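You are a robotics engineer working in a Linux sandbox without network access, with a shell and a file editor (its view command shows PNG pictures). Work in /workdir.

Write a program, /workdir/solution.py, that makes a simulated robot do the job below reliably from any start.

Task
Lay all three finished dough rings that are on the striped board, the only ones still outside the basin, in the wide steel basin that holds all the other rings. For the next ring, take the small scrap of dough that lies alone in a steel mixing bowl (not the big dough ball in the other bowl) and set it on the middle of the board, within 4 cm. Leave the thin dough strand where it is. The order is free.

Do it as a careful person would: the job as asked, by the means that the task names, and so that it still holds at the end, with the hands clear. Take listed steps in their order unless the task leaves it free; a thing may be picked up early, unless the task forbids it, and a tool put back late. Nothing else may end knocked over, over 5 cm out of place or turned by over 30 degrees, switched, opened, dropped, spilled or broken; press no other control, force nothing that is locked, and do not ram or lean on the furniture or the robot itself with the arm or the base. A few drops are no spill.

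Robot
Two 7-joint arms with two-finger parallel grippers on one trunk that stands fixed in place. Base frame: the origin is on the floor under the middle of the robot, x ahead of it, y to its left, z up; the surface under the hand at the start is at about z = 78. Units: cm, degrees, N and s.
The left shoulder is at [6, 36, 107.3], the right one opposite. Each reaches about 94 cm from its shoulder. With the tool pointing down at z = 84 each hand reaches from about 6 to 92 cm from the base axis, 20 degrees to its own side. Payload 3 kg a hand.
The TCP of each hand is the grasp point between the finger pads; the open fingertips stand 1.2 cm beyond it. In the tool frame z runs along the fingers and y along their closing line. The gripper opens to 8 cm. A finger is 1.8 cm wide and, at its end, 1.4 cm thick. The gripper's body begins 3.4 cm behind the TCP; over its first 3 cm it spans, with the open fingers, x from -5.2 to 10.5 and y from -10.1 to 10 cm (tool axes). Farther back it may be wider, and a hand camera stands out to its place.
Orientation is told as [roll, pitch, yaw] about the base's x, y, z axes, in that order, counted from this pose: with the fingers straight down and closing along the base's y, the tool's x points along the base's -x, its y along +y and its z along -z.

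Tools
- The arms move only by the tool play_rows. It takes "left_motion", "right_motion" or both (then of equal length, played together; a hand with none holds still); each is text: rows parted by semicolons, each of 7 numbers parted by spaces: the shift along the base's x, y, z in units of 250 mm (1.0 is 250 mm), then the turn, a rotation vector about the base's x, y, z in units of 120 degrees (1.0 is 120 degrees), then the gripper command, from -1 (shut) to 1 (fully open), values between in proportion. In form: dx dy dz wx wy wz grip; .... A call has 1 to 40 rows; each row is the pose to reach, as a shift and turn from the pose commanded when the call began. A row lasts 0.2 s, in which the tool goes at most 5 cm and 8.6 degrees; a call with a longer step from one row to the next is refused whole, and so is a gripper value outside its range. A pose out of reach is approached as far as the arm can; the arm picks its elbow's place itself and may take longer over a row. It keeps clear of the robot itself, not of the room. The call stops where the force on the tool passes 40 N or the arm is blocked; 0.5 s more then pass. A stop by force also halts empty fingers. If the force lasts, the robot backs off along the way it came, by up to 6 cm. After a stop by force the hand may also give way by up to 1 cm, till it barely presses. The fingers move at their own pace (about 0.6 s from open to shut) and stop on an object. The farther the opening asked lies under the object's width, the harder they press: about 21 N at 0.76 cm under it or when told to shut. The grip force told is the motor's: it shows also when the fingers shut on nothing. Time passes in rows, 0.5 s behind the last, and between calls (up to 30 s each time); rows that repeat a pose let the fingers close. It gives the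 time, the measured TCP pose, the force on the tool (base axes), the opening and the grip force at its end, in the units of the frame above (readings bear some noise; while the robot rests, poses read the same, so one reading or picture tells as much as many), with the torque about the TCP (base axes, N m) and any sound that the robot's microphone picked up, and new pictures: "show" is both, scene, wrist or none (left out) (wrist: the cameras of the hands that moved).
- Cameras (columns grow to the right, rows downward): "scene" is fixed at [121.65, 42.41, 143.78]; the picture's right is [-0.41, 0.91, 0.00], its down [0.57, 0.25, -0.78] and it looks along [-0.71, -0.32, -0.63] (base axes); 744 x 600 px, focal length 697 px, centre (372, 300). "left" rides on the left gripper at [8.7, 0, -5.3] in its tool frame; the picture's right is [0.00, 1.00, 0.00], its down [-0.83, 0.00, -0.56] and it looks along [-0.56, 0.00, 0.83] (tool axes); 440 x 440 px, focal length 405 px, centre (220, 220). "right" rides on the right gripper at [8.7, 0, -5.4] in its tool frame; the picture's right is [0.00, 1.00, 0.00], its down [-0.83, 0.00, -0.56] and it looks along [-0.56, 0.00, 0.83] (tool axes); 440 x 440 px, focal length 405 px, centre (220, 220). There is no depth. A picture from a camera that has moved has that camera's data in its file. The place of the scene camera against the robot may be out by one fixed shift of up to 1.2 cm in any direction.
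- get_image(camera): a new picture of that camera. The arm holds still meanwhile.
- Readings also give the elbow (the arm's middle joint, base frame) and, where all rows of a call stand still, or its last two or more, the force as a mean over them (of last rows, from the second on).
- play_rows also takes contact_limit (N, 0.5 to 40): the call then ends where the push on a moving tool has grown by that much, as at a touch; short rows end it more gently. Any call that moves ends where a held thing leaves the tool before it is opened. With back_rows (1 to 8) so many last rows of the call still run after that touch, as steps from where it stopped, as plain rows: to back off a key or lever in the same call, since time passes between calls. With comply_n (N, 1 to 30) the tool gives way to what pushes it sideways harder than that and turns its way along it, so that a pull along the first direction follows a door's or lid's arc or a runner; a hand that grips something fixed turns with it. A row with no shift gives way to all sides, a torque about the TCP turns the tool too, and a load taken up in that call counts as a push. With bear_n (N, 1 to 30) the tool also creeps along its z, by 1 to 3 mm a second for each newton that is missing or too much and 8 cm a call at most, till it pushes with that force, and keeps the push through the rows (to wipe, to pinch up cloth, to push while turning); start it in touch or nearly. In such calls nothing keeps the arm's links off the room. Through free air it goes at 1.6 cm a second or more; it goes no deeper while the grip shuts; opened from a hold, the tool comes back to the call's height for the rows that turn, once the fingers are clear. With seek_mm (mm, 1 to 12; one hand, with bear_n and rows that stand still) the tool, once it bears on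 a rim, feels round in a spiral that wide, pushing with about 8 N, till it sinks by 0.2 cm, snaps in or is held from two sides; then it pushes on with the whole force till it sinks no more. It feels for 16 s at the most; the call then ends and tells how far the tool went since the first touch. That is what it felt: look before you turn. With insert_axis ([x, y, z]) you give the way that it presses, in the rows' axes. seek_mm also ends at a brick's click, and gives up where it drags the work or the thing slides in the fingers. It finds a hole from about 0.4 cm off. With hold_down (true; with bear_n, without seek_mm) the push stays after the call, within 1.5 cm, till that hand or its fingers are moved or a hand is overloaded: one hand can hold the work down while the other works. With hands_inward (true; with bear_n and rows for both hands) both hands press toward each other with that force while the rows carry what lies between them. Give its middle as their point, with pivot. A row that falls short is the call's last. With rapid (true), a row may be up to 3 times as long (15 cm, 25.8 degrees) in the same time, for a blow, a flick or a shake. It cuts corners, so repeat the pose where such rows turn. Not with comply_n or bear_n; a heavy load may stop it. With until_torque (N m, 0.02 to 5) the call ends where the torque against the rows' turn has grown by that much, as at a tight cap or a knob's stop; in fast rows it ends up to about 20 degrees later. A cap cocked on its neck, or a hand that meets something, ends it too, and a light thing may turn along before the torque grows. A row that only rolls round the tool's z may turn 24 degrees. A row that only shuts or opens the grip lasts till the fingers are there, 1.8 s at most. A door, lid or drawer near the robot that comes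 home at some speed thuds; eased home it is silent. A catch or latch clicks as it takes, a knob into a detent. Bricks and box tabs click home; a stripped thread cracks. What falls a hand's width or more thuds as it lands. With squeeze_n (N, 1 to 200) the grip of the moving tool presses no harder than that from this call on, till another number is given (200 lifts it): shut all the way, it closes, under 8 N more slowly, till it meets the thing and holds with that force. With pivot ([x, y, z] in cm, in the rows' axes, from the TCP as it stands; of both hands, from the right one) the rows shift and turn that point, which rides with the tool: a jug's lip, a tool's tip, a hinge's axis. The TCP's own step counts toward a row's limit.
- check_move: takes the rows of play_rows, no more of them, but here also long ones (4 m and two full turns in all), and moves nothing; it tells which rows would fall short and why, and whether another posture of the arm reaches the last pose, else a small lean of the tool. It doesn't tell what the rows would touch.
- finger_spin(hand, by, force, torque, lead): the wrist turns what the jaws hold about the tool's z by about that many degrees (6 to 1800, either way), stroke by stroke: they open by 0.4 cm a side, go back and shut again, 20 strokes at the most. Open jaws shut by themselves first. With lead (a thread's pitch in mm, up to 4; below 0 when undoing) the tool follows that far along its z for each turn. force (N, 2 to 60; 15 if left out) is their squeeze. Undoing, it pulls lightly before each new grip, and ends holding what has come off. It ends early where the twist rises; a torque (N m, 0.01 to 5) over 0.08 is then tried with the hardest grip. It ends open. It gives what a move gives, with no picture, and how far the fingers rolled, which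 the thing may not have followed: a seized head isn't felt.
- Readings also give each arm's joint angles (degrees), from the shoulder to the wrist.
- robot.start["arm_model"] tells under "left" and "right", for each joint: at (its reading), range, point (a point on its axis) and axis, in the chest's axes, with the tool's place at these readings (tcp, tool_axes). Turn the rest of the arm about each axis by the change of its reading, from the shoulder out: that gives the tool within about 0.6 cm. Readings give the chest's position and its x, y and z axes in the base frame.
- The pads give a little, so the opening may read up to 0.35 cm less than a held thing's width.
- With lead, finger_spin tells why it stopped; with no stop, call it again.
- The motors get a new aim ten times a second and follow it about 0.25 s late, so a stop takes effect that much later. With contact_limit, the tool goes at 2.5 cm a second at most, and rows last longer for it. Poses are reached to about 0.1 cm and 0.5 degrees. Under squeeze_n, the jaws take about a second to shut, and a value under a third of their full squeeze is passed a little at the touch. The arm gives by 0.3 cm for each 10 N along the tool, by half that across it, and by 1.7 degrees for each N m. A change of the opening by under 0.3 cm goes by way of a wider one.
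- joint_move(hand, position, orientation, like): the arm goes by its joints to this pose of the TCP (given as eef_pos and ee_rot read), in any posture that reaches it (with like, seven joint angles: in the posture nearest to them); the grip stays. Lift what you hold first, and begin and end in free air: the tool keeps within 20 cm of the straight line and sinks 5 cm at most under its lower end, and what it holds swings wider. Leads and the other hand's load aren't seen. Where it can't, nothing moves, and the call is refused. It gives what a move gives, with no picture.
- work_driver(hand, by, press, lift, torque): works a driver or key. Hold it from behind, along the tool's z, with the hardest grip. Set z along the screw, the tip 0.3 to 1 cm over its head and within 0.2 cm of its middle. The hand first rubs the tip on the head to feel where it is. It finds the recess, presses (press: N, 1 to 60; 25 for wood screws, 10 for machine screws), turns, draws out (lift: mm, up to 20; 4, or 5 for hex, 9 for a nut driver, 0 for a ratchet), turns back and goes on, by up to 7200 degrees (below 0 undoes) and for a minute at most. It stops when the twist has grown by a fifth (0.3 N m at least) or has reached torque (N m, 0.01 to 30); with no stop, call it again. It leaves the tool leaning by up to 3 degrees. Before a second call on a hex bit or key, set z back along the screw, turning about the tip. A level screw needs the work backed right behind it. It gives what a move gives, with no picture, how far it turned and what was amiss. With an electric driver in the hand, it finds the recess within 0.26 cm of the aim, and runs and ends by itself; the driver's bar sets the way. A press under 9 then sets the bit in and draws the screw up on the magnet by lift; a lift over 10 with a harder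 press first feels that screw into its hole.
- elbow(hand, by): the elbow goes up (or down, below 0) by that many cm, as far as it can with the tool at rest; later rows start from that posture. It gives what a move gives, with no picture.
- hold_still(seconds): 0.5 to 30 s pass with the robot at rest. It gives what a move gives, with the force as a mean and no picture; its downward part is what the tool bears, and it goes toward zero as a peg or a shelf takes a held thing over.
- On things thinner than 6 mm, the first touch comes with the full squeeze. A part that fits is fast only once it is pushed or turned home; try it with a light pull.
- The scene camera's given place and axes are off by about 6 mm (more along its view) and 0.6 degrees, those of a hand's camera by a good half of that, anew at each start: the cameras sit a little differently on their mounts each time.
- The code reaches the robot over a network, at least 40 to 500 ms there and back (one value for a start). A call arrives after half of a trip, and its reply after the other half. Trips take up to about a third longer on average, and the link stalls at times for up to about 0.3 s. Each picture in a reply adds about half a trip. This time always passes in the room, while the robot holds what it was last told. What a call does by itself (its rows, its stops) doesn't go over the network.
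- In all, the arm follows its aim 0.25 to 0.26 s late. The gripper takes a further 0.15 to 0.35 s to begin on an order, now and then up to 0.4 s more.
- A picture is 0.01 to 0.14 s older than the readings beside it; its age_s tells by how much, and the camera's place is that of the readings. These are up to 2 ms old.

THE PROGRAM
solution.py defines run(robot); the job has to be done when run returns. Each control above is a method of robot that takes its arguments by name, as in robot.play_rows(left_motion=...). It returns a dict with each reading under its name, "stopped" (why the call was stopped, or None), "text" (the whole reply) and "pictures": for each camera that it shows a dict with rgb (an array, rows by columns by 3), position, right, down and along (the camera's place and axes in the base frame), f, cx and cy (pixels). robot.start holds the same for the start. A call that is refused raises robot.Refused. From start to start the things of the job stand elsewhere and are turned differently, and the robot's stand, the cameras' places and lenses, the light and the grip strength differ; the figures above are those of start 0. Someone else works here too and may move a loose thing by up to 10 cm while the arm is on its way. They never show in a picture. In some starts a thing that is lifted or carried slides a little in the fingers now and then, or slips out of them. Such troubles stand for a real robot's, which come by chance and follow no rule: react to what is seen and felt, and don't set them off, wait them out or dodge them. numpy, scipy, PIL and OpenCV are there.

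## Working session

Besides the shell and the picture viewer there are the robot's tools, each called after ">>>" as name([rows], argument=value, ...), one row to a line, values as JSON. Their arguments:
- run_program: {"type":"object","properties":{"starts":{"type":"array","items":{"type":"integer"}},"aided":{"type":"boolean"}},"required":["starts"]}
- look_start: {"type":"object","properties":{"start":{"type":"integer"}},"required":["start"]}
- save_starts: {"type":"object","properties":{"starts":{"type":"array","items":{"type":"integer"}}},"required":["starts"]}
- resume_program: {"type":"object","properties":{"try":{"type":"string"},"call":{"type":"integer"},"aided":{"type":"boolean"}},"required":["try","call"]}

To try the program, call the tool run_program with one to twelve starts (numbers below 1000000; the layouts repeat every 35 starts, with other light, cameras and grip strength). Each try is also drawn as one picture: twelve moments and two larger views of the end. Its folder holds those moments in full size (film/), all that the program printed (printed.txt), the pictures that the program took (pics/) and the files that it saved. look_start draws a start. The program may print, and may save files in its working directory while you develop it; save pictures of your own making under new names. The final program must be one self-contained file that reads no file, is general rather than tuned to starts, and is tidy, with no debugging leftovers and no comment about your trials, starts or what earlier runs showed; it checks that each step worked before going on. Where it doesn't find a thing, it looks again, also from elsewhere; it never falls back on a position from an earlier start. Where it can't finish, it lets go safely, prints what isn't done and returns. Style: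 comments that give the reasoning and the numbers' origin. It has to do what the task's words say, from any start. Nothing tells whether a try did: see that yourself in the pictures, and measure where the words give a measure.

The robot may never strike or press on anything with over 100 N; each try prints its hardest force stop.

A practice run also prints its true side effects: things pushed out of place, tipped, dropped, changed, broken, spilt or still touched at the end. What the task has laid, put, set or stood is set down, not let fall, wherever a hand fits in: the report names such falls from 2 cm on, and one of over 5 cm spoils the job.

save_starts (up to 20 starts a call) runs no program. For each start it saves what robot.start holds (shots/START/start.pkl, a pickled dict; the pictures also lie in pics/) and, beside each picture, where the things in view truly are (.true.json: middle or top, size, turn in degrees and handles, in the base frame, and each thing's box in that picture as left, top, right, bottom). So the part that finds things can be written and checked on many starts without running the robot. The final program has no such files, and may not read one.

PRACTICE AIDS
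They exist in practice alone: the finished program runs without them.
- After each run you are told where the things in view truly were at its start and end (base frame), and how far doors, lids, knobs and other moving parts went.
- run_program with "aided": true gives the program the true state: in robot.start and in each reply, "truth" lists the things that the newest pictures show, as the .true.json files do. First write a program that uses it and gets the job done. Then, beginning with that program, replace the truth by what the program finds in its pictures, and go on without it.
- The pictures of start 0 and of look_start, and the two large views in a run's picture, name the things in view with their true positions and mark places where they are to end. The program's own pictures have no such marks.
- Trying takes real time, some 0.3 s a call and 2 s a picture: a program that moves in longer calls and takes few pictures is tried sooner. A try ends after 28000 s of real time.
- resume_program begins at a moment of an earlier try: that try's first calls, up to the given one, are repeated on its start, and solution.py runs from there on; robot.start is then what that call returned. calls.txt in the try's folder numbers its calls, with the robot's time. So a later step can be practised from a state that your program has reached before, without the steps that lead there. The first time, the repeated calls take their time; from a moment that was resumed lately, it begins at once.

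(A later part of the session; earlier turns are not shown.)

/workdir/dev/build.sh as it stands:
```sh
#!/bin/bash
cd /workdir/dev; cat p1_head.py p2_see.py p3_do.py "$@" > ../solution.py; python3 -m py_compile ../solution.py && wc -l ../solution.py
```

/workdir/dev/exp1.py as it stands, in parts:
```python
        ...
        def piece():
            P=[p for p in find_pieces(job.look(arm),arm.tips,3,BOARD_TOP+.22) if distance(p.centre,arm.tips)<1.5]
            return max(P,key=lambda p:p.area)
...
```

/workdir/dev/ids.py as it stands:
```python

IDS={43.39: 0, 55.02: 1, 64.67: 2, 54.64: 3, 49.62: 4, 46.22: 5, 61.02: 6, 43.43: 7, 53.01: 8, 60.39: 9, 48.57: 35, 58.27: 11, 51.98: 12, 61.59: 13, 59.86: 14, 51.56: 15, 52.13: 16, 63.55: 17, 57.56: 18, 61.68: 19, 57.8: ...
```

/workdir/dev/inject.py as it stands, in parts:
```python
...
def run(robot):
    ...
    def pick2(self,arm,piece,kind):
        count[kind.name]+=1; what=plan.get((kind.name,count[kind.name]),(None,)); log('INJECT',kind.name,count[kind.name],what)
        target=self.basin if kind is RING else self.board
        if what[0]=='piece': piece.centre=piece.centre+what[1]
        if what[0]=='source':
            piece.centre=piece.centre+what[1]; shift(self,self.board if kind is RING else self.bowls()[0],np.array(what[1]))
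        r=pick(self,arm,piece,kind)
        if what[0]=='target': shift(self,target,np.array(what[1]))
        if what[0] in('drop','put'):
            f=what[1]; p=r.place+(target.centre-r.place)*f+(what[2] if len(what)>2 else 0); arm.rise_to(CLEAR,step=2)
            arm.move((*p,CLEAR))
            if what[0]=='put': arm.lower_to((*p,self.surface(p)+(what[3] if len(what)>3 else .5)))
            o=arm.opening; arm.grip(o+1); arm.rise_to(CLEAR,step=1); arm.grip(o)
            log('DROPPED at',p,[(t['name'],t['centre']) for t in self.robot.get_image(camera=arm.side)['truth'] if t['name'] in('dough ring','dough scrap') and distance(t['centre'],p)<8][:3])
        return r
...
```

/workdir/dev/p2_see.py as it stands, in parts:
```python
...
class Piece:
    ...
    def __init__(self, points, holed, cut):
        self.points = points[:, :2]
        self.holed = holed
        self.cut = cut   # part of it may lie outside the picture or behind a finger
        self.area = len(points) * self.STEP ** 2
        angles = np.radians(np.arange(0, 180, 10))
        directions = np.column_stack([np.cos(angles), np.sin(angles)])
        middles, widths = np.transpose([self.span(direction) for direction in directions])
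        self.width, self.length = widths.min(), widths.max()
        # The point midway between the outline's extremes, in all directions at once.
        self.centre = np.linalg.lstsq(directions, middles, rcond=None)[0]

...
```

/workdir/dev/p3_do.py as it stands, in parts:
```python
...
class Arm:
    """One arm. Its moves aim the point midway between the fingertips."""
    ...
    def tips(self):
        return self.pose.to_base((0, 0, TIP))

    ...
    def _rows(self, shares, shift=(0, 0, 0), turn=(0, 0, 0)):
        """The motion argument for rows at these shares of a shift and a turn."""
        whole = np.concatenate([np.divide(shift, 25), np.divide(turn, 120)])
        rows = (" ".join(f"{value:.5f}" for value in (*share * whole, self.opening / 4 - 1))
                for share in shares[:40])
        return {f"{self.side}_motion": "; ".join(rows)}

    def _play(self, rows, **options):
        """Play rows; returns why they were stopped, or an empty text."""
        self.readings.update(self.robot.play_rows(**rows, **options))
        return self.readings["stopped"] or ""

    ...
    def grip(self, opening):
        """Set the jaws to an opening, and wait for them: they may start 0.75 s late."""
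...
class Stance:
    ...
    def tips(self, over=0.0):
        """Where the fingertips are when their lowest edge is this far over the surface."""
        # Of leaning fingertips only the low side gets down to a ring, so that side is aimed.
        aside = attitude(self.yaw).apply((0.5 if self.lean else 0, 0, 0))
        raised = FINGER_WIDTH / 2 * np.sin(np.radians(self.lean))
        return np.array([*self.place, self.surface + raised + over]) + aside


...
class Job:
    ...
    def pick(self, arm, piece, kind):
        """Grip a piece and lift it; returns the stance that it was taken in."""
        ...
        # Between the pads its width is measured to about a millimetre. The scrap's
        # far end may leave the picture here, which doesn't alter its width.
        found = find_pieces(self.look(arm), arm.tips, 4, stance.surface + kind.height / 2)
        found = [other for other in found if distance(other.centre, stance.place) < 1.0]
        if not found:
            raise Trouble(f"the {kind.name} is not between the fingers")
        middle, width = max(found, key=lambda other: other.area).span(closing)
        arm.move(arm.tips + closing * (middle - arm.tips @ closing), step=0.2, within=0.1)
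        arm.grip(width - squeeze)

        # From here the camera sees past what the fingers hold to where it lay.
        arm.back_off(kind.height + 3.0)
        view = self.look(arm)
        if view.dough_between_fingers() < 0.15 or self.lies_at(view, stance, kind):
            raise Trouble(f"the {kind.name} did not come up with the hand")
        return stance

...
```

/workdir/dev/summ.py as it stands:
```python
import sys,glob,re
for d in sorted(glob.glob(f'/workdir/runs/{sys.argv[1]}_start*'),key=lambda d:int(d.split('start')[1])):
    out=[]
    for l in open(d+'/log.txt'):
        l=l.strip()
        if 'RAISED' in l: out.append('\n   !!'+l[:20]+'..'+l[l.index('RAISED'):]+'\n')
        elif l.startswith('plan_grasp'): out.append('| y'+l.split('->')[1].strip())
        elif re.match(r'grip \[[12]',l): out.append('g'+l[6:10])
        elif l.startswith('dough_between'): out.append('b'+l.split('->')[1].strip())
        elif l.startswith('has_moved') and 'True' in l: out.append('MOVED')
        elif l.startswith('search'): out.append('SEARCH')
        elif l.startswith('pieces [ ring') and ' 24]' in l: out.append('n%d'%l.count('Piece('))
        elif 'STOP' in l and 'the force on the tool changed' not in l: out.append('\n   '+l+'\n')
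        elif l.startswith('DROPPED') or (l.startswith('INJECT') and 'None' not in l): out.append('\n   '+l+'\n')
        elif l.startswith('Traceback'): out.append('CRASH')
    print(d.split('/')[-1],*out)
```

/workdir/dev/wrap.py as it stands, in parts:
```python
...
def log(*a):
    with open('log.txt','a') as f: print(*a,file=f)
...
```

```bash
cd /workdir; cat dev/exp1.py; for s in 13 15 19 24; do echo == $s; grep -v -E "^[0-9]+ (image|. t)|^  |STOCK" runs/011_start$s/log.txt | head -44 | cut -c1-120 | tr '\n' '|' | cut -c1-1500; echo; done; ls runs/011_start13
```

```text
def log(*a):
    with open('log.txt','a') as f: print(*a,file=f)
def run(robot):
    job=Job(robot); job.survey()
    arm=job.take_arm(job.board.centre,job.basin.centre)
    rings=job.pieces(job.measure(arm,job.board),RING,job.board.centre,24)
    k=0
    for ring in rings:
        c=ring.centre
        arm.rise_to(CLEAR); arm.move((*c,CLEAR),attitude()); arm.grip(4.2)
        c=job.confirm(job.look(arm),ring,RING,2).centre
        arm.lower_to((*c,BOARD_TOP+1)); arm.touch(BOARD_TOP); z=BOARD_TOP+.12
        def piece():
            P=[p for p in find_pieces(job.look(arm),arm.tips,3,BOARD_TOP+.22) if distance(p.centre,arm.tips)<1.5]
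            return max(P,key=lambda p:p.area)
        try:
          for i in range(16):
            yaw=(30,-60)[i%2]; mode='ACDE'[(k+k//4)%4]; k+=1
            arm.move((*c,z+.8),step=.5); arm.move((*c,z+.8),attitude(yaw),within=.15); arm.move((*c,z),step=.25,within=.1)
            cl=attitude(yaw).apply((0,1,0)); p=piece(); m,w=p.span(cl)
            arm.move(arm.tips+cl*(m-arm.tips@cl),step=.2,within=.12)
            aim=w-.35; t=job.readings['clock']
            if mode=='A': arm.grip(aim)
            if mode=='E': arm.grip(w+.1); arm.grip(aim)
            if mode=='C': arm.opening=aim; arm._play(arm._rows([0,0,0]),squeeze_n=3)
            if mode=='D': arm.opening=aim; arm._play(arm._rows([.2,.4,.6,.8,1,1],(0,0,.02)))
            o=arm.pose.opening; f=job.readings['right_gripper_force']; dt=job.readings['clock']-t; zz=arm.tips[2]
            arm.opening=4.2; arm._play(arm._rows([0,0]),squeeze_n=200)
            p=piece(); w2=p.span(cl)[1]; c=p.centre
            log(mode,f'w {w:.2f} aim {aim:.2f} op {o:.2f} f {f} dt {dt:.1f} z {zz:.2f} after {w2:.2f} over {aim-w2:.2f}')
        except Exception as e: log('ERR',repr(e))
    arm.rise_to(CLEAR)
== 13
A w 2.49 aim 2.14 op 2.11 f 0.2 dt 1.9 z 79.71 after 2.36 over -0.22|C w 2.33 aim 1.98 op 2.12 f 2.9 dt 5.4 z 79.77 after 2.06 over -0.07|D w 2.80 aim 2.45 op 2.40 f 0.1 dt 2.1 z 79.76 after 2.58 over -0.13|E w 2.33 aim 1.98 op 2.02 f 0.1 dt 7.7 z 79.74 after 2.16 over -0.18|C w 2.85 aim 2.50 op 2.42 f 0.0 dt 4.8 z 79.70 after 2.57 over -0.07|D w 2.49 aim 2.14 op 2.17 f 0.2 dt 2.4 z 79.70 after 2.31 over -0.17|E w 2.83 aim 2.48 op 2.48 f 0.5 dt 3.1 z 79.67 after 2.77 over -0.29|A w 2.54 aim 2.19 op 2.19 f 0.1 dt 1.8 z 79.70 after 2.33 over -0.15|D w 2.99 aim 2.64 op 2.68 f 0.1 dt 1.9 z 79.73 after 2.89 over -0.25|E w 2.47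 aim 2.12 op 2.10 f 0.3 dt 3.1 z 79.72 after 2.23 over -0.11|A w 3.04 aim 2.69 op 2.68 f 0.1 dt 1.5 z 79.77 after 2.97 over -0.28|C w 2.31 aim 1.96 op 1.92 f 0.4 dt 2.9 z 79.66 after 2.10 over -0.14|E w 3.12 aim 2.77 op 2.83 f 0.1 dt 7.5 z 79.74 after 3.06 over -0.28|A w 2.19 aim 1.84 op 1.91 f 0.0 dt 6.2 z 79.80 after 2.03 over -0.18|C w 3.15 aim 2.80 op 2.78 f 0.0 dt 2.9 z 79.76 after 3.02 over -0.22|D w 2.19 aim 1.84 op 1.90 f 0.1 dt 6.8 z 79.66 after 2.02 over -0.18|A w 2.49 aim 2.14 op 2.12 f 0.1 dt 2.3 z 79.71 after 2.25 over -0.12|C w 2.72 aim 2.37 op 2.23 f 0.2 dt 4.2 z 79.80 after 2.41 over -0.04|D w 2.64 aim 2.29 op 2.24 f 0.1 dt 2.8 z 79.73 after 2.42 over -0.13|E w 2.66 aim 2.31 op 2.27 f 0.1 dt 4.2 z 79.76 after 2.23 over 0.07|C w 2.89 aim 2.54 op 2.66 f 0.0 dt 4.2 z 79.80 after 2.76 over -0.22|D w 2.33 aim 1.98 op 2.01 f 0.4 dt 2.5 z 79.68 after

== 15
A w 2.50 aim 2.15 op 2.12 f 0.0 dt 1.9 z 79.78 after 2.30 over -0.15|C w 2.56 aim 2.21 op 2.06 f 0.4 dt 4.1 z 79.64 after 2.31 over -0.10|D w 2.50 aim 2.15 op 2.12 f 0.2 dt 2.4 z 79.76 after 2.40 over -0.25|E w 2.42 aim 2.07 op 2.04 f 0.4 dt 3.6 z 79.71 after 2.28 over -0.21|C w 2.49 aim 2.14 op 2.09 f 0.2 dt 2.9 z 79.74 after 2.36 over -0.22|D w 2.51 aim 2.16 op 2.13 f 0.0 dt 2.2 z 79.80 after 1.67 over 0.48|E w 3.21 aim 2.86 op 2.84 f 0.1 dt 3.4 z 79.75 after 3.09 over -0.24|A w 1.73 aim 1.38 op 1.34 f 0.4 dt 1.8 z 79.75 after 1.53 over -0.15|D w 3.31 aim 2.96 op 2.95 f 0.1 dt 2.5 z 79.83 after 3.20 over -0.24|E w 1.65 aim 1.30 op 1.33 f 0.1 dt 3.8 z 79.75 after 1.27 over 0.03|A w 3.48 aim 3.13 op 3.16 f 0.5 dt 1.8 z 79.69 after 3.39 over -0.26|C w 1.34 aim 0.99 op 0.88 f 0.1 dt 3.6 z 79.74 after 1.35 over -0.36|E w 3.56 aim 3.21 op 3.20 f 0.1 dt 3.0 z 79.73 after 3.45 over -0.24|A w 1.36 aim 1.01 op 0.95 f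 0.3 dt 2.0 z 79.71 after 1.30 over -0.29|C w 3.52 aim 3.17 op 3.11 f 0.1 dt 2.9 z 79.72 after 2.93 over 0.24|D w 1.63 aim 1.28 op 1.33 f 0.0 dt 6.6 z 79.77 after 1.58 over -0.30|A w 2.52 aim 2.17 op 2.15 f 0.8 dt 1.9 z 79.77 after 2.44 over -0.27|C w 2.59 aim 2.24 op 2.33 f 0.2 dt 6.3 z 79.71 after 2.41 over -0.17|D w 2.80 aim 2.45 op 2.46 f 0.0 dt 6.5 z 79.81 after 2.71 over -0.26|E w 2.48 aim 2.13 op 2.11 f 0.0 dt 4.2 z 79.72 after 2.21 over -0.08|C w 3.01 aim 2.66 op 2.58 f 0.1 dt 2.9 z 79.77 after 2.97 over -0.31|D w 2.29 aim 1.94 op 1.94 f 0.4 dt 2.4 z 79.74 after 2

== 19
A w 2.48 aim 2.13 op 2.11 f 0.4 dt 2.1 z 79.71 after 2.35 over -0.21|C w 2.33 aim 1.98 op 1.97 f 0.1 dt 4.2 z 79.65 after 2.06 over -0.09|D w 2.56 aim 2.21 op 2.19 f 0.5 dt 2.8 z 79.77 after 2.41 over -0.20|E w 2.34 aim 1.99 op 1.99 f 0.5 dt 3.6 z 79.75 after 2.17 over -0.18|C w 2.72 aim 2.37 op 2.38 f 0.3 dt 3.9 z 79.68 after 2.52 over -0.15|D w 2.47 aim 2.12 op 2.16 f 0.1 dt 7.1 z 79.78 after 2.27 over -0.15|E w 2.76 aim 2.41 op 2.35 f 0.4 dt 3.2 z 79.75 after 2.64 over -0.23|A w 2.45 aim 2.10 op 2.06 f 0.3 dt 2.1 z 79.75 after 2.27 over -0.17|D w 2.82 aim 2.47 op 2.48 f 0.1 dt 2.4 z 79.77 after 2.73 over -0.26|E w 2.33 aim 1.98 op 2.04 f 0.0 dt 4.2 z 79.74 after 1.73 over 0.25|A w 3.25 aim 2.90 op 2.92 f 0.0 dt 6.1 z 79.71 after 3.22 over -0.32|C w 1.71 aim 1.36 op 1.31 f 0.1 dt 3.9 z 79.67 after 1.45 over -0.09|E w 2.90 aim 2.55 op 2.52 f 0.0 dt 3.8 z 79.73 after 2.94 over -0.39|A w 1.77 aim 1.42 op 1.44 f 0.2 dt 1.7 z 79.72 after 1.56 over -0.14|C w 3.05 aim 2.70 op 2.62 f 0.0 dt 2.4 z 79.73 after 3.05 over -0.35|D w 1.62 aim 1.27 op 1.23 f 0.0 dt 2.3 z 79.68 after 1.41 over -0.14|A w 2.50 aim 2.15 op 2.13 f 0.1 dt 2.1 z 79.76 after 2.44 over -0.29|C w 2.59 aim 2.24 op 2.27 f 0.1 dt 3.8 z 79.74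 after 2.31 over -0.07|D w 2.73 aim 2.38 op 2.37 f 0.3 dt 2.7 z 79.78 after 2.60 over -0.22|E w 2.47 aim 2.12 op 2.15 f 0.1 dt 8.1 z 79.78 after 2.29 over -0.17|C w 2.74 aim 2.39 op 2.18 f 0.4 dt 3.9 z 79.72 after 2.53 over -0.13|D w 2.58 aim 2.23 op 2.19 f 0.3 dt 2.7 z 79.79 after

== 24
A w 2.49 aim 2.14 op 2.08 f 0.4 dt 2.3 z 79.78 after 2.32 over -0.18|C w 2.44 aim 2.09 op 2.07 f 0.3 dt 3.0 z 79.65 after 2.22 over -0.13|D w 2.46 aim 2.11 op 2.08 f 0.2 dt 2.9 z 79.72 after 2.27 over -0.16|E w 2.52 aim 2.17 op 2.16 f 0.1 dt 4.0 z 79.66 after 2.35 over -0.17|C w 2.38 aim 2.03 op 2.08 f 0.5 dt 3.5 z 79.77 after 2.28 over -0.25|D w 2.45 aim 2.10 op 2.07 f 0.4 dt 3.2 z 79.82 after 2.23 over -0.13|E w 2.56 aim 2.21 op 2.19 f 0.5 dt 3.9 z 79.69 after 2.42 over -0.21|A w 2.44 aim 2.09 op 2.07 f 0.2 dt 2.3 z 79.77 after 2.22 over -0.13|D w 2.69 aim 2.34 op 2.28 f 0.1 dt 2.9 z 79.70 after 2.53 over -0.19|E w 2.41 aim 2.06 op 2.04 f 0.0 dt 4.6 z 79.66 after 2.09 over -0.04|A w 2.89 aim 2.54 op 2.53 f 0.2 dt 3.6 z 79.68 after 2.79 over -0.25|C w 2.26 aim 1.91 op 1.82 f 0.1 dt 4.0 z 79.79 after 2.01 over -0.10|E w 2.98 aim 2.63 op 2.65 f 0.0 dt 3.9 z 79.82 after 2.93 over -0.30|A w 2.09 aim 1.74 op 1.76 f 0.1 dt 2.3 z 79.74 after 1.92 over -0.18|C w 3.02 aim 2.67 op 2.65 f 0.1 dt 3.8 z 79.67 after 2.87 over -0.20|D w 2.09 aim 1.74 op 1.74 f 0.0 dt 3.0 z 79.71 after 1.91 over -0.17|A w 2.47 aim 2.12 op 2.16 f 0.1 dt 6.7 z 79.81 after 2.38 over -0.26|C w 2.55 aim 2.20 op 2.18 f 0.8 dt 3.5 z 79.74 after 2.33 over -0.13|D w 2.73 aim 2.38 op 2.38 f 0.0 dt 7.4 z 79.75 after 2.60 over -0.23|E w 2.52 aim 2.17 op 2.20 f 0.4 dt 3.6 z 79.76 after 2.33 over -0.17|C w 2.84 aim 2.49 op 2.43 f 0.5 dt 3.4 z 79.72 after 2.69 over -0.20|D w 2.54 aim 2.19 op 2.20 f 0.0 dt 3.3 z 79.76 afte

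calls.txt
film
film.png
log.txt
pics
printed.txt
solution.py
```

```bash
cd /workdir; python3 - <<'E'
import re,glob,numpy as np
R=[]
for d in glob.glob('runs/011_start*'):
    for l in open(d+'/log.txt'):
        m=re.match(r'(\w) w (\S+) aim (\S+) op (\S+) f (\S+) dt (\S+) z (\S+) after (\S+) over (\S+)',l)
        if m: R.append((m[1],*map(float,m.groups()[1:]),d[-2:]))
print(len(R))
for mode in 'ACDE':
    o=np.array([r[8] for r in R if r[0]==mode]); print(mode,len(o),np.sort(o)[::-1][:8])
for r in sorted(R,key=lambda r:-r[8])[:16]: print(r)
z=np.array([r[6] for r in R]); o=np.array([r[8] for r in R]); dt=np.array([r[5] for r in R])
for a,b in ((79.6,79.7),(79.7,79.74),(79.74,79.78),(79.78,79.9)):
    k=(z>=a)&(z<b); print(a,b,k.sum(),(o[k]>0).sum())
E
for r in 005 006 007 008 009 010; do python3 dev/summ.py $r 2>/dev/null | grep -c "did not come up"; done; grep -h "did not come up" runs/0{07,08,09,10}_*/log.txt | cut -c1-140
```

```text
192
A 48 [ 0.36 -0.08 -0.12 -0.13 -0.14 -0.14 -0.15 -0.15]
C 48 [ 0.24  0.08  0.04 -0.04 -0.04 -0.05 -0.07 -0.07]
D 48 [ 0.48  0.47  0.45  0.06 -0.02 -0.02 -0.03 -0.13]
E 48 [ 0.41  0.25  0.1   0.07  0.04  0.03 -0.04 -0.05]
('D', 2.51, 2.16, 2.13, 0.0, 2.2, 79.8, 1.67, 0.48, '15')
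('D', 2.74, 2.39, 2.4, 0.0, 2.5, 79.72, 1.92, 0.47, '19')
('D', 2.41, 2.06, 2.05, 0.0, 3.3, 79.72, 1.61, 0.45, '19')
('E', 2.7, 2.35, 2.32, 0.0, 4.7, 79.77, 1.94, 0.41, '19')
('A', 2.9, 2.55, 2.61, 0.1, 2.0, 79.64, 2.2, 0.36, '13')
('E', 2.33, 1.98, 2.04, 0.0, 4.2, 79.74, 1.73, 0.25, '19')
('C', 3.52, 3.17, 3.11, 0.1, 2.9, 79.72, 2.93, 0.24, '15')
('E', 2.45, 2.1, 2.09, 0.2, 2.9, 79.72, 1.99, 0.1, '13')
('C', 2.16, 1.81, 1.84, 0.1, 6.2, 79.7, 1.73, 0.08, '15')
('E', 2.66, 2.31, 2.27, 0.1, 4.2, 79.76, 2.23, 0.07, '13')
('D', 2.53, 2.18, 2.19, 0.2, 6.9, 79.72, 2.12, 0.06, '24')
('E', 1.87, 1.52, 1.49, 0.0, 4.1, 79.69, 1.48, 0.04, '19')
('C', 2.58, 2.23, 2.24, 0.2, 4.6, 79.68, 2.19, 0.04, '24')
('E', 1.65, 1.3, 1.33, 0.1, 3.8, 79.75, 1.27, 0.03, '15')
('D', 2.54, 2.19, 2.2, 0.0, 3.3, 79.76, 2.2, -0.02, '24')
('D', 3.01, 2.66, 2.69, 0.0, 2.5, 79.75, 2.68, -0.02, '24')
79.6 79.7 31 3
79.7 79.74 50 6
79.74 79.78 82 4
79.78 79.9 29 1
0
0
0
0
0
4
  pick [right Piece([42.07  4.16] w2.26 l2.49 a2.7 h1 c0) ring] RAISED Trouble('the ring did not come up with the hand')
  pick [right Piece([41.7   4.05] w2.28 l2.49 a2.7 h1 c0) ring] RAISED Trouble('the ring did not come up with the hand')
  pick [right Piece([37.73  9.  ] w2.26 l2.60 a3.1 h1 c0) ring] RAISED Trouble('the ring did not come up with the hand')
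  pick [left Piece([71.2  22.98] w2.65 l3.66 a6.8 h0 c0) scrap] RAISED Trouble('the scrap did not come up with the hand')
```

```bash
cd /workdir/dev; cat > exp2.py <<'E'

def log(*a):
    with open('log.txt','a') as f: print(*a,file=f)
def run(robot):
    job=Job(robot); arm=job.arms[1]; R=job.readings
    def st(t): return f"{R['clock']-t:.2f}:{R['right_opening']:.2f}/{R['right_gripper_force']:.1f}"
    for i in range(300):
        mode='AFG'[i%3]
        arm.grip(4.1); R.update(robot.hold_still(seconds=0.5)); t=R['clock']; arm.opening=2.1; out=[]
        s=1 if (i//3)%2 else -1
        if mode=='A': arm._play(arm._rows([0]))
        if mode=='F': arm._play(arm._rows([1],(s*.3,0,0)))
        if mode=='G': arm._play(arm._rows([.5,1],(s*.6,0,0)))
        out.append(st(t)); stop=R['stopped']
        for _ in range(2): R.update(robot.hold_still(seconds=0.5)); out.append(st(t))
        log(mode,*out,stop or '')
E
./build.sh exp2.py
```

```text
971 ../solution.py
```

>>> run_program(starts=[4], aided=true)

```text
start 4: the program ran to its end; ended at 1944 s after 1500 calls; force stops 0; side effects: none; picture: runs/017_start4/film.png
truly, at the start (base frame, cm): dough scrap middle [71.2, 33.1, 79.2]; striped board top [44.0, 28.0, 79.6], turned 90.0 degrees; dough ring middle [42.0, 19.0, 79.8]; basin top [68.7, -7.5, 78.4], turned 90.0 degrees; dough ring middle [49.0, 22.0, 79.8]; dough ring middle [38.0, 24.0, 79.8]; dough strand middle [38.9, 37.0, 79.8]; striped board middle [44.0, 27.7, 78.8], turned 90.0 degrees; steel mixing bowl middle [71.0, 33.0, 82.1], turned 90.0 degrees; steel mixing bowl middle [56.0, 57.5, 82.1], turned 90.0 degrees; dough ball middle [56.5, 57.0, 80.5]; hanging ring middle [44.3, 11.5, 78.5], turned to -0.4 degrees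 (shut -1.0, open 100.0); wide steel basin middle [68.7, -7.5, 82.0], turned 90.0 degrees; dough ring middle [66.7, -16.4, 78.6]; dough ring middle [66.1, -18.8, 78.6]; dough ring middle [67.7, 6.4, 78.6]
truly, at the end (base frame, cm): dough scrap middle [71.2, 33.1, 79.2]; striped board top [44.0, 28.0, 79.6], turned 90.0 degrees; dough ring middle [42.0, 19.0, 79.8]; basin top [68.7, -7.5, 78.4], turned 90.0 degrees; dough ring middle [49.0, 22.0, 79.8]; dough ring middle [38.0, 24.0, 79.8]; dough strand middle [38.9, 37.0, 79.8]; striped board middle [44.0, 27.7, 78.8], turned 90.0 degrees; steel mixing bowl middle [71.0, 33.0, 82.1], turned 90.0 degrees; steel mixing bowl middle [56.0, 57.5, 82.1], turned 90.0 degrees; dough ball middle [56.5, 57.0, 80.5]; hanging ring middle [44.3, 11.5, 78.5], turned to -0.4 degrees (shut -1.0, open 100.0); wide steel basin middle [68.7, -7.5, 82.0], turned 90.0 degrees; dough ring middle [66.7, -16.4, 78.6]; dough ring middle [66.1, -18.8, 78.6]; dough ring middle [67.7, 6.4, 78.6]
truly, parts that move: hanging ring turns from -1 (shut) to 100 (open) degrees: -0.4 at the start, -0.4 to -0.4 on the way, -0.4 at the end
```

```bash
cd /workdir; python3 - <<'E'
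import re,numpy as np
L=[l.split() for l in open('runs/017_start4/log.txt')]
for m in 'AFG':
    X=np.array([[[float(v) for v in re.split('[:/]',t)] for t in l[1:4]] for l in L if l[0]==m])
    print(m,len(X),'dt pct',np.percentile(X[:,0,0],[0,10,50,90,100]))
    for k in range(3): print('  op',k,np.percentile(X[:,k,1],[0,3,10,50,90,97,100]).round(2))
    for l in L:
        if l[0]==m:
            v=[float(re.split('[:/]',t)[1]) for t in l[1:4]]
            if min(v)<1.98 or max(v)>2.25 or len(l)>4: print('    ',' '.join(l)[:110])
E
```

```text
A 100 dt pct [1.  1.1 1.3 1.3 1.7]
  op 0 [2.07 2.07 2.08 2.1  2.12 2.13 2.13]
  op 1 [2.07 2.07 2.08 2.1  2.12 2.13 2.13]
  op 2 [2.07 2.07 2.08 2.1  2.12 2.13 2.13]
F 100 dt pct [1.3 1.3 1.4 1.4 1.5]
  op 0 [2.05 2.08 2.08 2.1  2.12 2.13 2.14]
  op 1 [2.05 2.08 2.08 2.1  2.12 2.13 2.14]
  op 2 [2.05 2.08 2.08 2.1  2.12 2.13 2.14]
G 100 dt pct [1.  1.1 1.1 1.6 1.7]
  op 0 [2.07 2.08 2.08 2.1  2.12 2.12 2.13]
  op 1 [2.07 2.08 2.08 2.1  2.12 2.12 2.13]
  op 2 [2.07 2.08 2.08 2.1  2.12 2.12 2.13]
```

```bash
cd /workdir/dev; python3 - <<'E'
s=open('p2_see.py').read()
a="        self.width, self.length = widths.min(), widths.max()\n"
assert a in s
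s=s.replace(a,"        self.width, self.mean_width, self.length = widths.min(), widths.mean(), widths.max()\n")
open('p2_see.py','w').write(s)
s=open('p3_do.py').read()
a="        arm.grip(width - squeeze)\n"
assert a in s
s=s.replace(a,"""        # An oval held by its ends swings and falls out. Bending leaves a ring's mean
        # width as it is, so pressed back to that it is round again.
        arm.grip(min(width, piece.mean_width + 0.15) - squeeze)
""")
open('p3_do.py','w').write(s)
s=open('inject.py').read()
s=s.replace("""        r=pick(self,arm,piece,kind)
""","""        if plan.get('squash') and not self.tried:
            g=Arm.grip
            def g2(a,o):
                if o<a.opening-1 and a.tips[2]<80.5: g(a,o-plan['squash']); log('SQUASH')
                g(a,o)
            Arm.grip=g2
            try: r=pick(self,arm,piece,kind)
            finally: Arm.grip=g
        else: r=pick(self,arm,piece,kind)
""")
open('inject.py','w').write(s)
E
cat > plans.py <<'E'
PLANS={1:{'squash':.66},2:{'squash':.66},3:{'squash':.5},4:{'squash':.35},5:{'squash':.66}}
E
./build.sh wrap.py ids.py plans.py inject.py
```

```text
1042 ../solution.py
```

>>> run_program(starts=[1,2,3,4], aided=true)

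```text
start 1: the program ran to its end; ended at 508 s after 307 calls; force stops 0; side effects: none; picture: runs/018_start1/film.png
truly, at the start (base frame, cm): dough scrap middle [71.2, 28.1, 79.2]; striped board top [44.0, 23.0, 79.6], turned 90.0 degrees; dough ring middle [42.0, 14.0, 79.8]; basin top [68.7, -12.5, 78.4], turned 90.0 degrees; dough ring middle [49.0, 17.0, 79.8]; dough ring middle [38.0, 19.0, 79.8]; steel mixing bowl middle [71.0, 28.0, 82.1], turned 90.0 degrees; steel mixing bowl middle [56.0, 52.5, 82.1], turned 90.0 degrees; dough strand middle [38.9, 32.0, 79.8]; striped board middle [44.0, 22.7, 78.8], turned 90.0 degrees; dough ball middle [56.5, 52.0, 80.5]; wide steel basin middle [68.7, -12.5, 82.0], turned 90.0 degrees; dough ring middle [66.7, -21.4, 78.6]; dough ring middle [66.1, -23.8, 78.6]; hanging ring middle [44.3, 6.5, 78.5], turned to -0.4 degrees (shut -1.0, open 100.0); dough ring middle [66.6, -26.3, 78.6]
truly, at the end (base frame, cm): dough scrap middle [43.3, 22.9, 80.5]; striped board top [44.0, 23.0, 79.6], turned 90.0 degrees; dough ring middle [68.7, -12.8, 78.6]; basin top [68.7, -12.5, 78.4], turned 90.0 degrees; dough ring middle [64.3, -12.8, 78.7]; dough ring middle [72.7, -12.7, 78.6]
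truly, parts that move: hanging ring turns from -1 (shut) to 100 (open) degrees: -0.4 at the start, -0.4 to -0.2 on the way, -0.4 at the end
Done: three rings laid in the basin, and the scrap set on the middle of the board.

start 2: the program ran to its end; ended at 590 s after 327 calls; force stops 0; side effects: none; picture: runs/018_start2/film.png
truly, at the start (base frame, cm): dough scrap middle [71.2, 18.1, 79.2]; striped board top [44.0, 13.0, 79.6], turned 90.0 degrees; dough ring middle [42.0, 4.0, 79.8]; basin top [68.7, -22.5, 78.4], turned 90.0 degrees; dough ring middle [49.0, 7.0, 79.8]; dough ring middle [38.0, 9.0, 79.8]; steel mixing bowl middle [71.0, 18.0, 82.1], turned 90.0 degrees; steel mixing bowl middle [56.0, 42.5, 82.1], turned 90.0 degrees; hanging ring middle [44.3, -3.5, 78.5], turned to -0.4 degrees (shut -1.0, open 100.0); wide steel basin middle [68.7, -22.5, 82.0], turned 90.0 degrees; dough ball middle [56.5, 42.0, 80.5]; striped board middle [44.0, 12.7, 78.8], turned 90.0 degrees; dough ring middle [67.7, -8.6, 78.6]; dough ring middle [68.8, -10.9, 78.6]; dough ring middle [66.7, -31.4, 78.6]; dough strand middle [38.9, 22.0, 79.8]
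truly, at the end (base frame, cm): dough scrap middle [43.3, 12.9, 80.6]; striped board top [44.0, 13.0, 79.6], turned 90.0 degrees; dough ring middle [68.7, -24.3, 78.6]; basin top [68.7, -22.5, 78.4], turned 90.0 degrees; dough ring middle [67.5, -19.5, 78.6]; dough ring middle [37.9, 9.0, 79.8]; wide steel basin middle [52.5, -59.8, 82.0], turned 90.0 degrees
truly, parts that move: hanging ring turns from -1 (shut) to 100 (open) degrees: -0.4 at the start, -0.4 to -0.2 on the way, -0.4 at the end
Not done: the rings: 1 of 3 were set down in the basin; the ring is not where it was seen

start 3: the program ran to its end; ended at 423 s after 243 calls; force stops 0; side effects: none; picture: runs/018_start3/film.png
truly, at the start (base frame, cm): dough scrap middle [71.2, 23.1, 79.2]; striped board top [44.0, 18.0, 79.6], turned 90.0 degrees; dough ring middle [42.0, 9.0, 79.8]; basin top [68.7, -17.5, 78.4], turned 90.0 degrees; dough ring middle [49.0, 12.0, 79.8]; dough ring middle [38.0, 14.0, 79.8]; steel mixing bowl middle [71.0, 23.0, 82.1], turned 90.0 degrees; striped board middle [44.0, 17.7, 78.8], turned 90.0 degrees; dough strand middle [38.9, 27.0, 79.8]; steel mixing bowl middle [56.0, 47.5, 82.1], turned 90.0 degrees; wide steel basin middle [68.7, -17.5, 82.0], turned 90.0 degrees; dough ball middle [56.5, 47.0, 80.5]; dough ring middle [68.8, -5.9, 78.6]; dough ring middle [73.9, -7.4, 78.6]; dough ring middle [71.7, -6.0, 78.6]; dough ring middle [76.0, -8.8, 78.6]
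truly, at the end (base frame, cm): dough scrap middle [43.3, 18.3, 80.5]; striped board top [44.0, 18.0, 79.6], turned 90.0 degrees; dough ring middle [68.7, -17.8, 78.6]; basin top [68.7, -17.5, 78.4], turned 90.0 degrees; dough ring middle [72.5, -17.7, 78.7]; dough ring middle [65.0, -17.6, 78.6]
truly, parts that move: hanging ring turns from -1 (shut) to 100 (open) degrees: -0.4 at the start, -0.4 to -0.2 on the way, -0.4 at the end
Done: three rings laid in the basin, and the scrap set on the middle of the board.

start 4: the program ran to its end; ended at 584 s after 321 calls; force stops 0; side effects: none; picture: runs/018_start4/film.png
truly, at the start (base frame, cm): dough scrap middle [71.2, 33.1, 79.2]; striped board top [44.0, 28.0, 79.6], turned 90.0 degrees; dough ring middle [42.0, 19.0, 79.8]; basin top [68.7, -7.5, 78.4], turned 90.0 degrees; dough ring middle [49.0, 22.0, 79.8]; dough ring middle [38.0, 24.0, 79.8]; dough strand middle [38.9, 37.0, 79.8]; striped board middle [44.0, 27.7, 78.8], turned 90.0 degrees; steel mixing bowl middle [71.0, 33.0, 82.1], turned 90.0 degrees; steel mixing bowl middle [56.0, 57.5, 82.1], turned 90.0 degrees; dough ball middle [56.5, 57.0, 80.5]; hanging ring middle [44.3, 11.5, 78.5], turned to -0.4 degrees (shut -1.0, open 100.0); wide steel basin middle [68.7, -7.5, 82.0], turned 90.0 degrees; dough ring middle [66.7, -16.4, 78.6]; dough ring middle [66.1, -18.8, 78.6]; dough ring middle [67.7, 6.4, 78.6]
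truly, at the end (base frame, cm): dough scrap middle [43.5, 27.9, 80.4]; striped board top [44.0, 28.0, 79.6], turned 90.0 degrees; dough ring middle [65.2, -7.5, 78.7]; basin top [68.7, -7.5, 78.4], turned 90.0 degrees; dough ring middle [68.7, -7.3, 78.6]; dough ring middle [72.5, -7.5, 78.6]
truly, parts that move: hanging ring turns from -1 (shut) to 100 (open) degrees: -0.4 at the start, -0.4 to -0.2 on the way, -0.4 at the end
Done: three rings laid in the basin, and the scrap set on the middle of the board.
```

```bash
cd /workdir; python3 dev/summ.py 018 | tr '\n' ' ' | sed -E 's/!!pick[^!|]*did not come up with the hand.\)/FAIL/g; s/ySt\(\[[^]]*\] //g; s/018_/\n018_/g; s/ +/ /g'; cat > dev/laid.py <<'E'
import sys,glob,re,cv2,numpy as np
rows=[]
for d in sorted(glob.glob(f'/workdir/runs/{sys.argv[1]}_start*')):
    fs=sorted(f for f in glob.glob(d+'/pics/*.png') if 'scene' not in f and '/000_' not in f)
    k=-1; row=[]
    for l in open(d+'/log.txt'):
        if re.match(r'\d+ image (left|right)',l): k+=1
        if l.startswith('  let_go') and 'RAISED' not in l or l.startswith('  pick') and 'RAISED' not in l:
            im=cv2.imread(fs[k]); im=im[170:400,105:335] if 'let_go' in l else im[210:440,105:335]
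            row.append(cv2.resize(im,(190,190),interpolation=cv2.INTER_AREA))
    rows.append(np.hstack((row+[row[0]*0]*8)[:8]))
cv2.imwrite('/workdir/dev/t.png',np.vstack(rows))
E
python3 dev/laid.py 018
```

```text
018_start1 n3 | y-40 l0) g1.57 g2.23 b0.00 FAIL n3 | y30 l0) g2.09 b0.60 b0.52 n2 | y40 l0) g1.51 g2.17 b0.00 FAIL n1 | y60 l0) !!pick [right Piece([4..RAISED Trouble('the ring is not where it was seen') n1 | y30 l0) !!pick [right Piece([4..RAISED Trouble('the ring is not where it was seen') n1 | y-100 l0) !!pick [right Piece([4..RAISED Trouble('the ring is not where it was seen') n1 | y50 l15) g2.16 b0.56 b0.55 n1 | y-50 l0) g1.68 g2.34 b0.00 FAIL n1 | y60 l0) g2.29 b0.52 b0.50 n0 | y-70 l0) g1.61 g2.27 b0.00 FAIL | y110 l0) g1.64 b1.00 b1.00 
018_start2 n3 | y-30 l0) g1.53 g2.19 b0.00 FAIL n3 | y70 l0) g2.35 b0.58 b0.65 !!let_go [right St([ 6..RAISED Trouble('the ring did not stay where it was put') n2 | y40 l0) g1.95 b0.63 b0.62 n1 | y50 l0) g1.50 g2.16 b0.00 FAIL n0 SEARCH !!pick [right Piece([3..RAISED Trouble('the ring is not where it was seen') n1 !!pick [right Piece([3..RAISED Trouble('the ring is not where it was seen') n0 SEARCH !!pick [right Piece([3..RAISED Trouble('the ring is not where it was seen') n0 SEARCH !!pick [right Piece([3..RAISED Trouble('the ring is not where it was seen') n0 SEARCH !!pick [right Piece([3..RAISED Trouble('the ring is not where it was seen') n1 !!pick [right Piece([3..RAISED Trouble('the ring is not where it was seen') n0 SEARCH !!pick [right Piece([3..RAISED Trouble('the ring is not where it was seen') n1 !!pick [right Piece([3..RAISED Trouble('the ring is not where it was seen') n1 !!pick [right Piece([3..RAISED Trouble('the ring is not where it was seen') | y-70 l0) 279 l t 507.9 rows 3 at [71.44, 17.69, 79.75] [-0.2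, 0.1, -69.6] F [-0.5, -0.5, 0.1] op 1.48 2.0 STOP stopped in row 2 (left hand): the held thing left the tool; the commanded pose is now the g1.59 g2.25 b0.00 FAIL | y120 l0) g1.29 b1.00 b0.98 g2.89 
018_start3 n3 | y-30 l0) g1.68 g2.18 b0.00 FAIL n3 | y50 l0) g1.98 b0.63 b0.55 n2 | y40 l0) g1.61 g2.11 b0.00 FAIL n2 | y-50 l0) g2.26 b0.58 b0.55 n1 | y60 l0) !!pick [right Piece([4..RAISED Trouble('the ring is not where it was seen') n1 | y-110 l0) g2.37 b0.53 b0.51 n0 | y-70 l0) g1.79 g2.29 b0.00 FAIL | y110 l0) g1.62 b0.99 b1.00 
018_start4 n3 | y-40 l0) g1.85 g2.20 b0.00 FAIL n3 | y50 l0) g2.31 b0.54 b0.56 n2 | y40 l0) g1.77 g2.12 b0.00 FAIL n2 | y40 l0) g2.05 b0.00 FAIL n1 | y-60 l0) !!pick [right Piece([4..RAISED Trouble('the ring is not where it was seen') n1 | y120 l0) !!pick [right Piece([4..RAISED Trouble('the ring is not where it was seen') n1 | y-30 l0) g2.10 b0.58 b0.63 n0 SEARCH | y-50 l0) g1.96 g2.31 b0.00 FAIL n1 | y20 l0) g1.89 b0.67 b0.62 n0 | y-70 l0) g1.94 g2.29 b0.00 FAIL | y110 l0) g1.93 b1.00 b1.00 
```

View /workdir/dev/t.png

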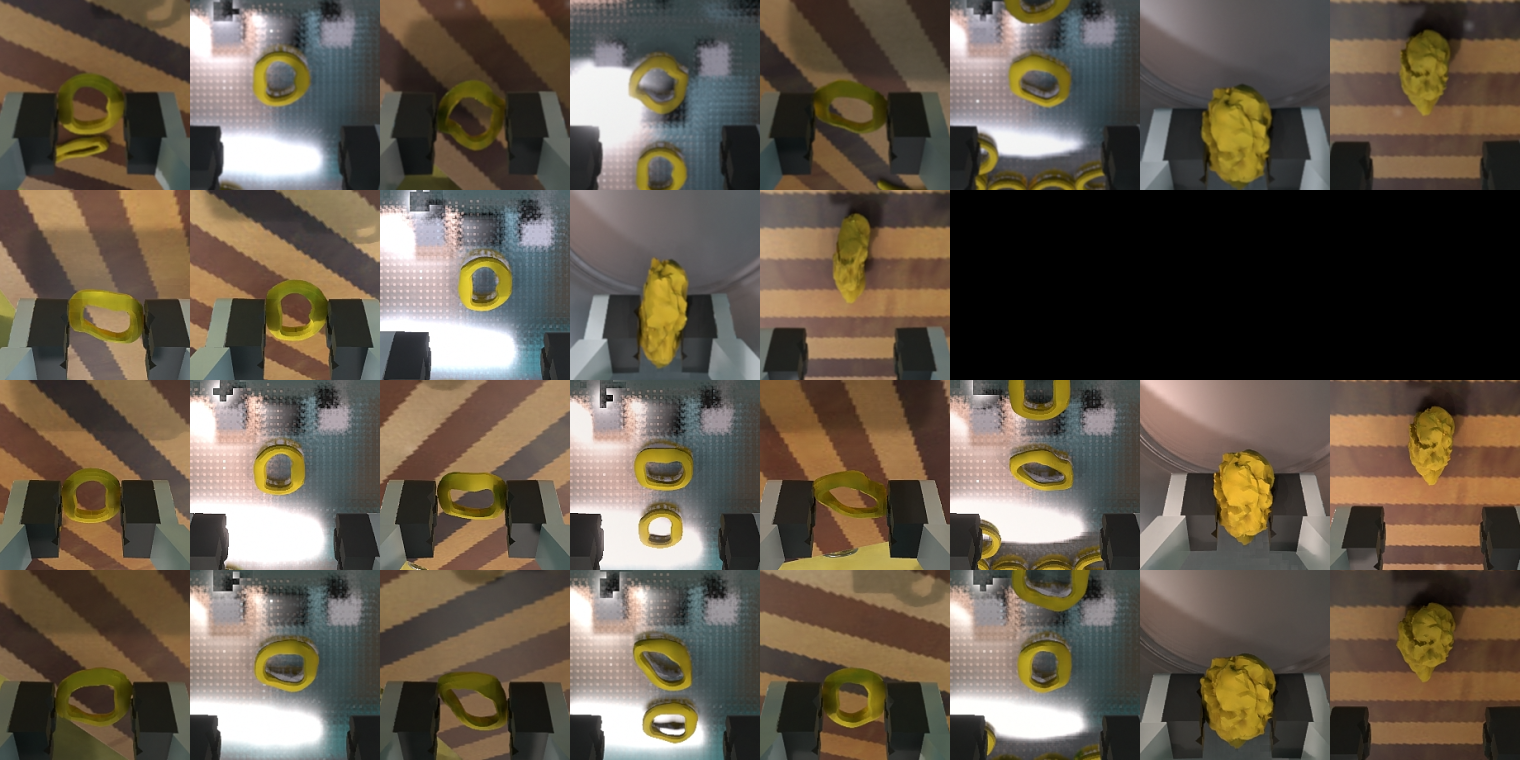

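```bash
cd /workdir; cat dev/off.py | head -40; python3 - <<'E'
import re,glob,cv2,numpy as np
ims=[]
for s in '1234':
    d='runs/018_start'+s
    fs=sorted(f for f in glob.glob(d+'/pics/*.png') if 'scene' not in f and '/000_' not in f)
    k=-1; n=0
    for l in open(d+'/log.txt'):
        if re.match(r'\d+ image (left|right)',l): k+=1
        if 'RAISED' in l and ('not where' in l or 'not stay' in l):
            n+=1
            if n>3: continue
            for j in ([k-3,k-2,k-1,k] if 'stay' in l else [k]):
                im=cv2.imread(fs[j])[140:440,70:370].copy(); cv2.putText(im,s+' '+fs[j][-13:-4],(3,14),0,.5,(0,0,255),1); ims.append(im)
ims+=[ims[0]*0]*(-len(ims)%4)
cv2.imwrite('dev/t.png',np.vstack([np.hstack(ims[i:i+4]) for i in range(0,len(ims),4)]))
E
```

```text
import sys,time; sys.path.insert(0,'/workdir/dev')
from geo import *
exec(open('/workdir/dev/p1_head.py').read()+open('/workdir/dev/p2_see.py').read())
np.set_printoptions(precision=2,suppress=True,linewidth=200)
def hp(r,h): return HandPose(np.array(r[h+'_eef_pos']),(Rotation.from_euler('xyz',r[h+'_ee_rot'],degrees=True)*TOOL_DOWN).as_matrix(),r[h+'_opening'])
def view(r,c,cams): return View(r['pictures'][c],cams[c],None if c=='scene' else hp(r,c))
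def paint(v):
    im=np.zeros(v.seen.shape+(3,),'u1'); im[v.steel]=(90,90,160); im[v.cloth]=(0,110,0); im[v.wood]=(150,50,30); im[v.dough]=(255,255,0); im[v.seen==0]//=3; return im
```

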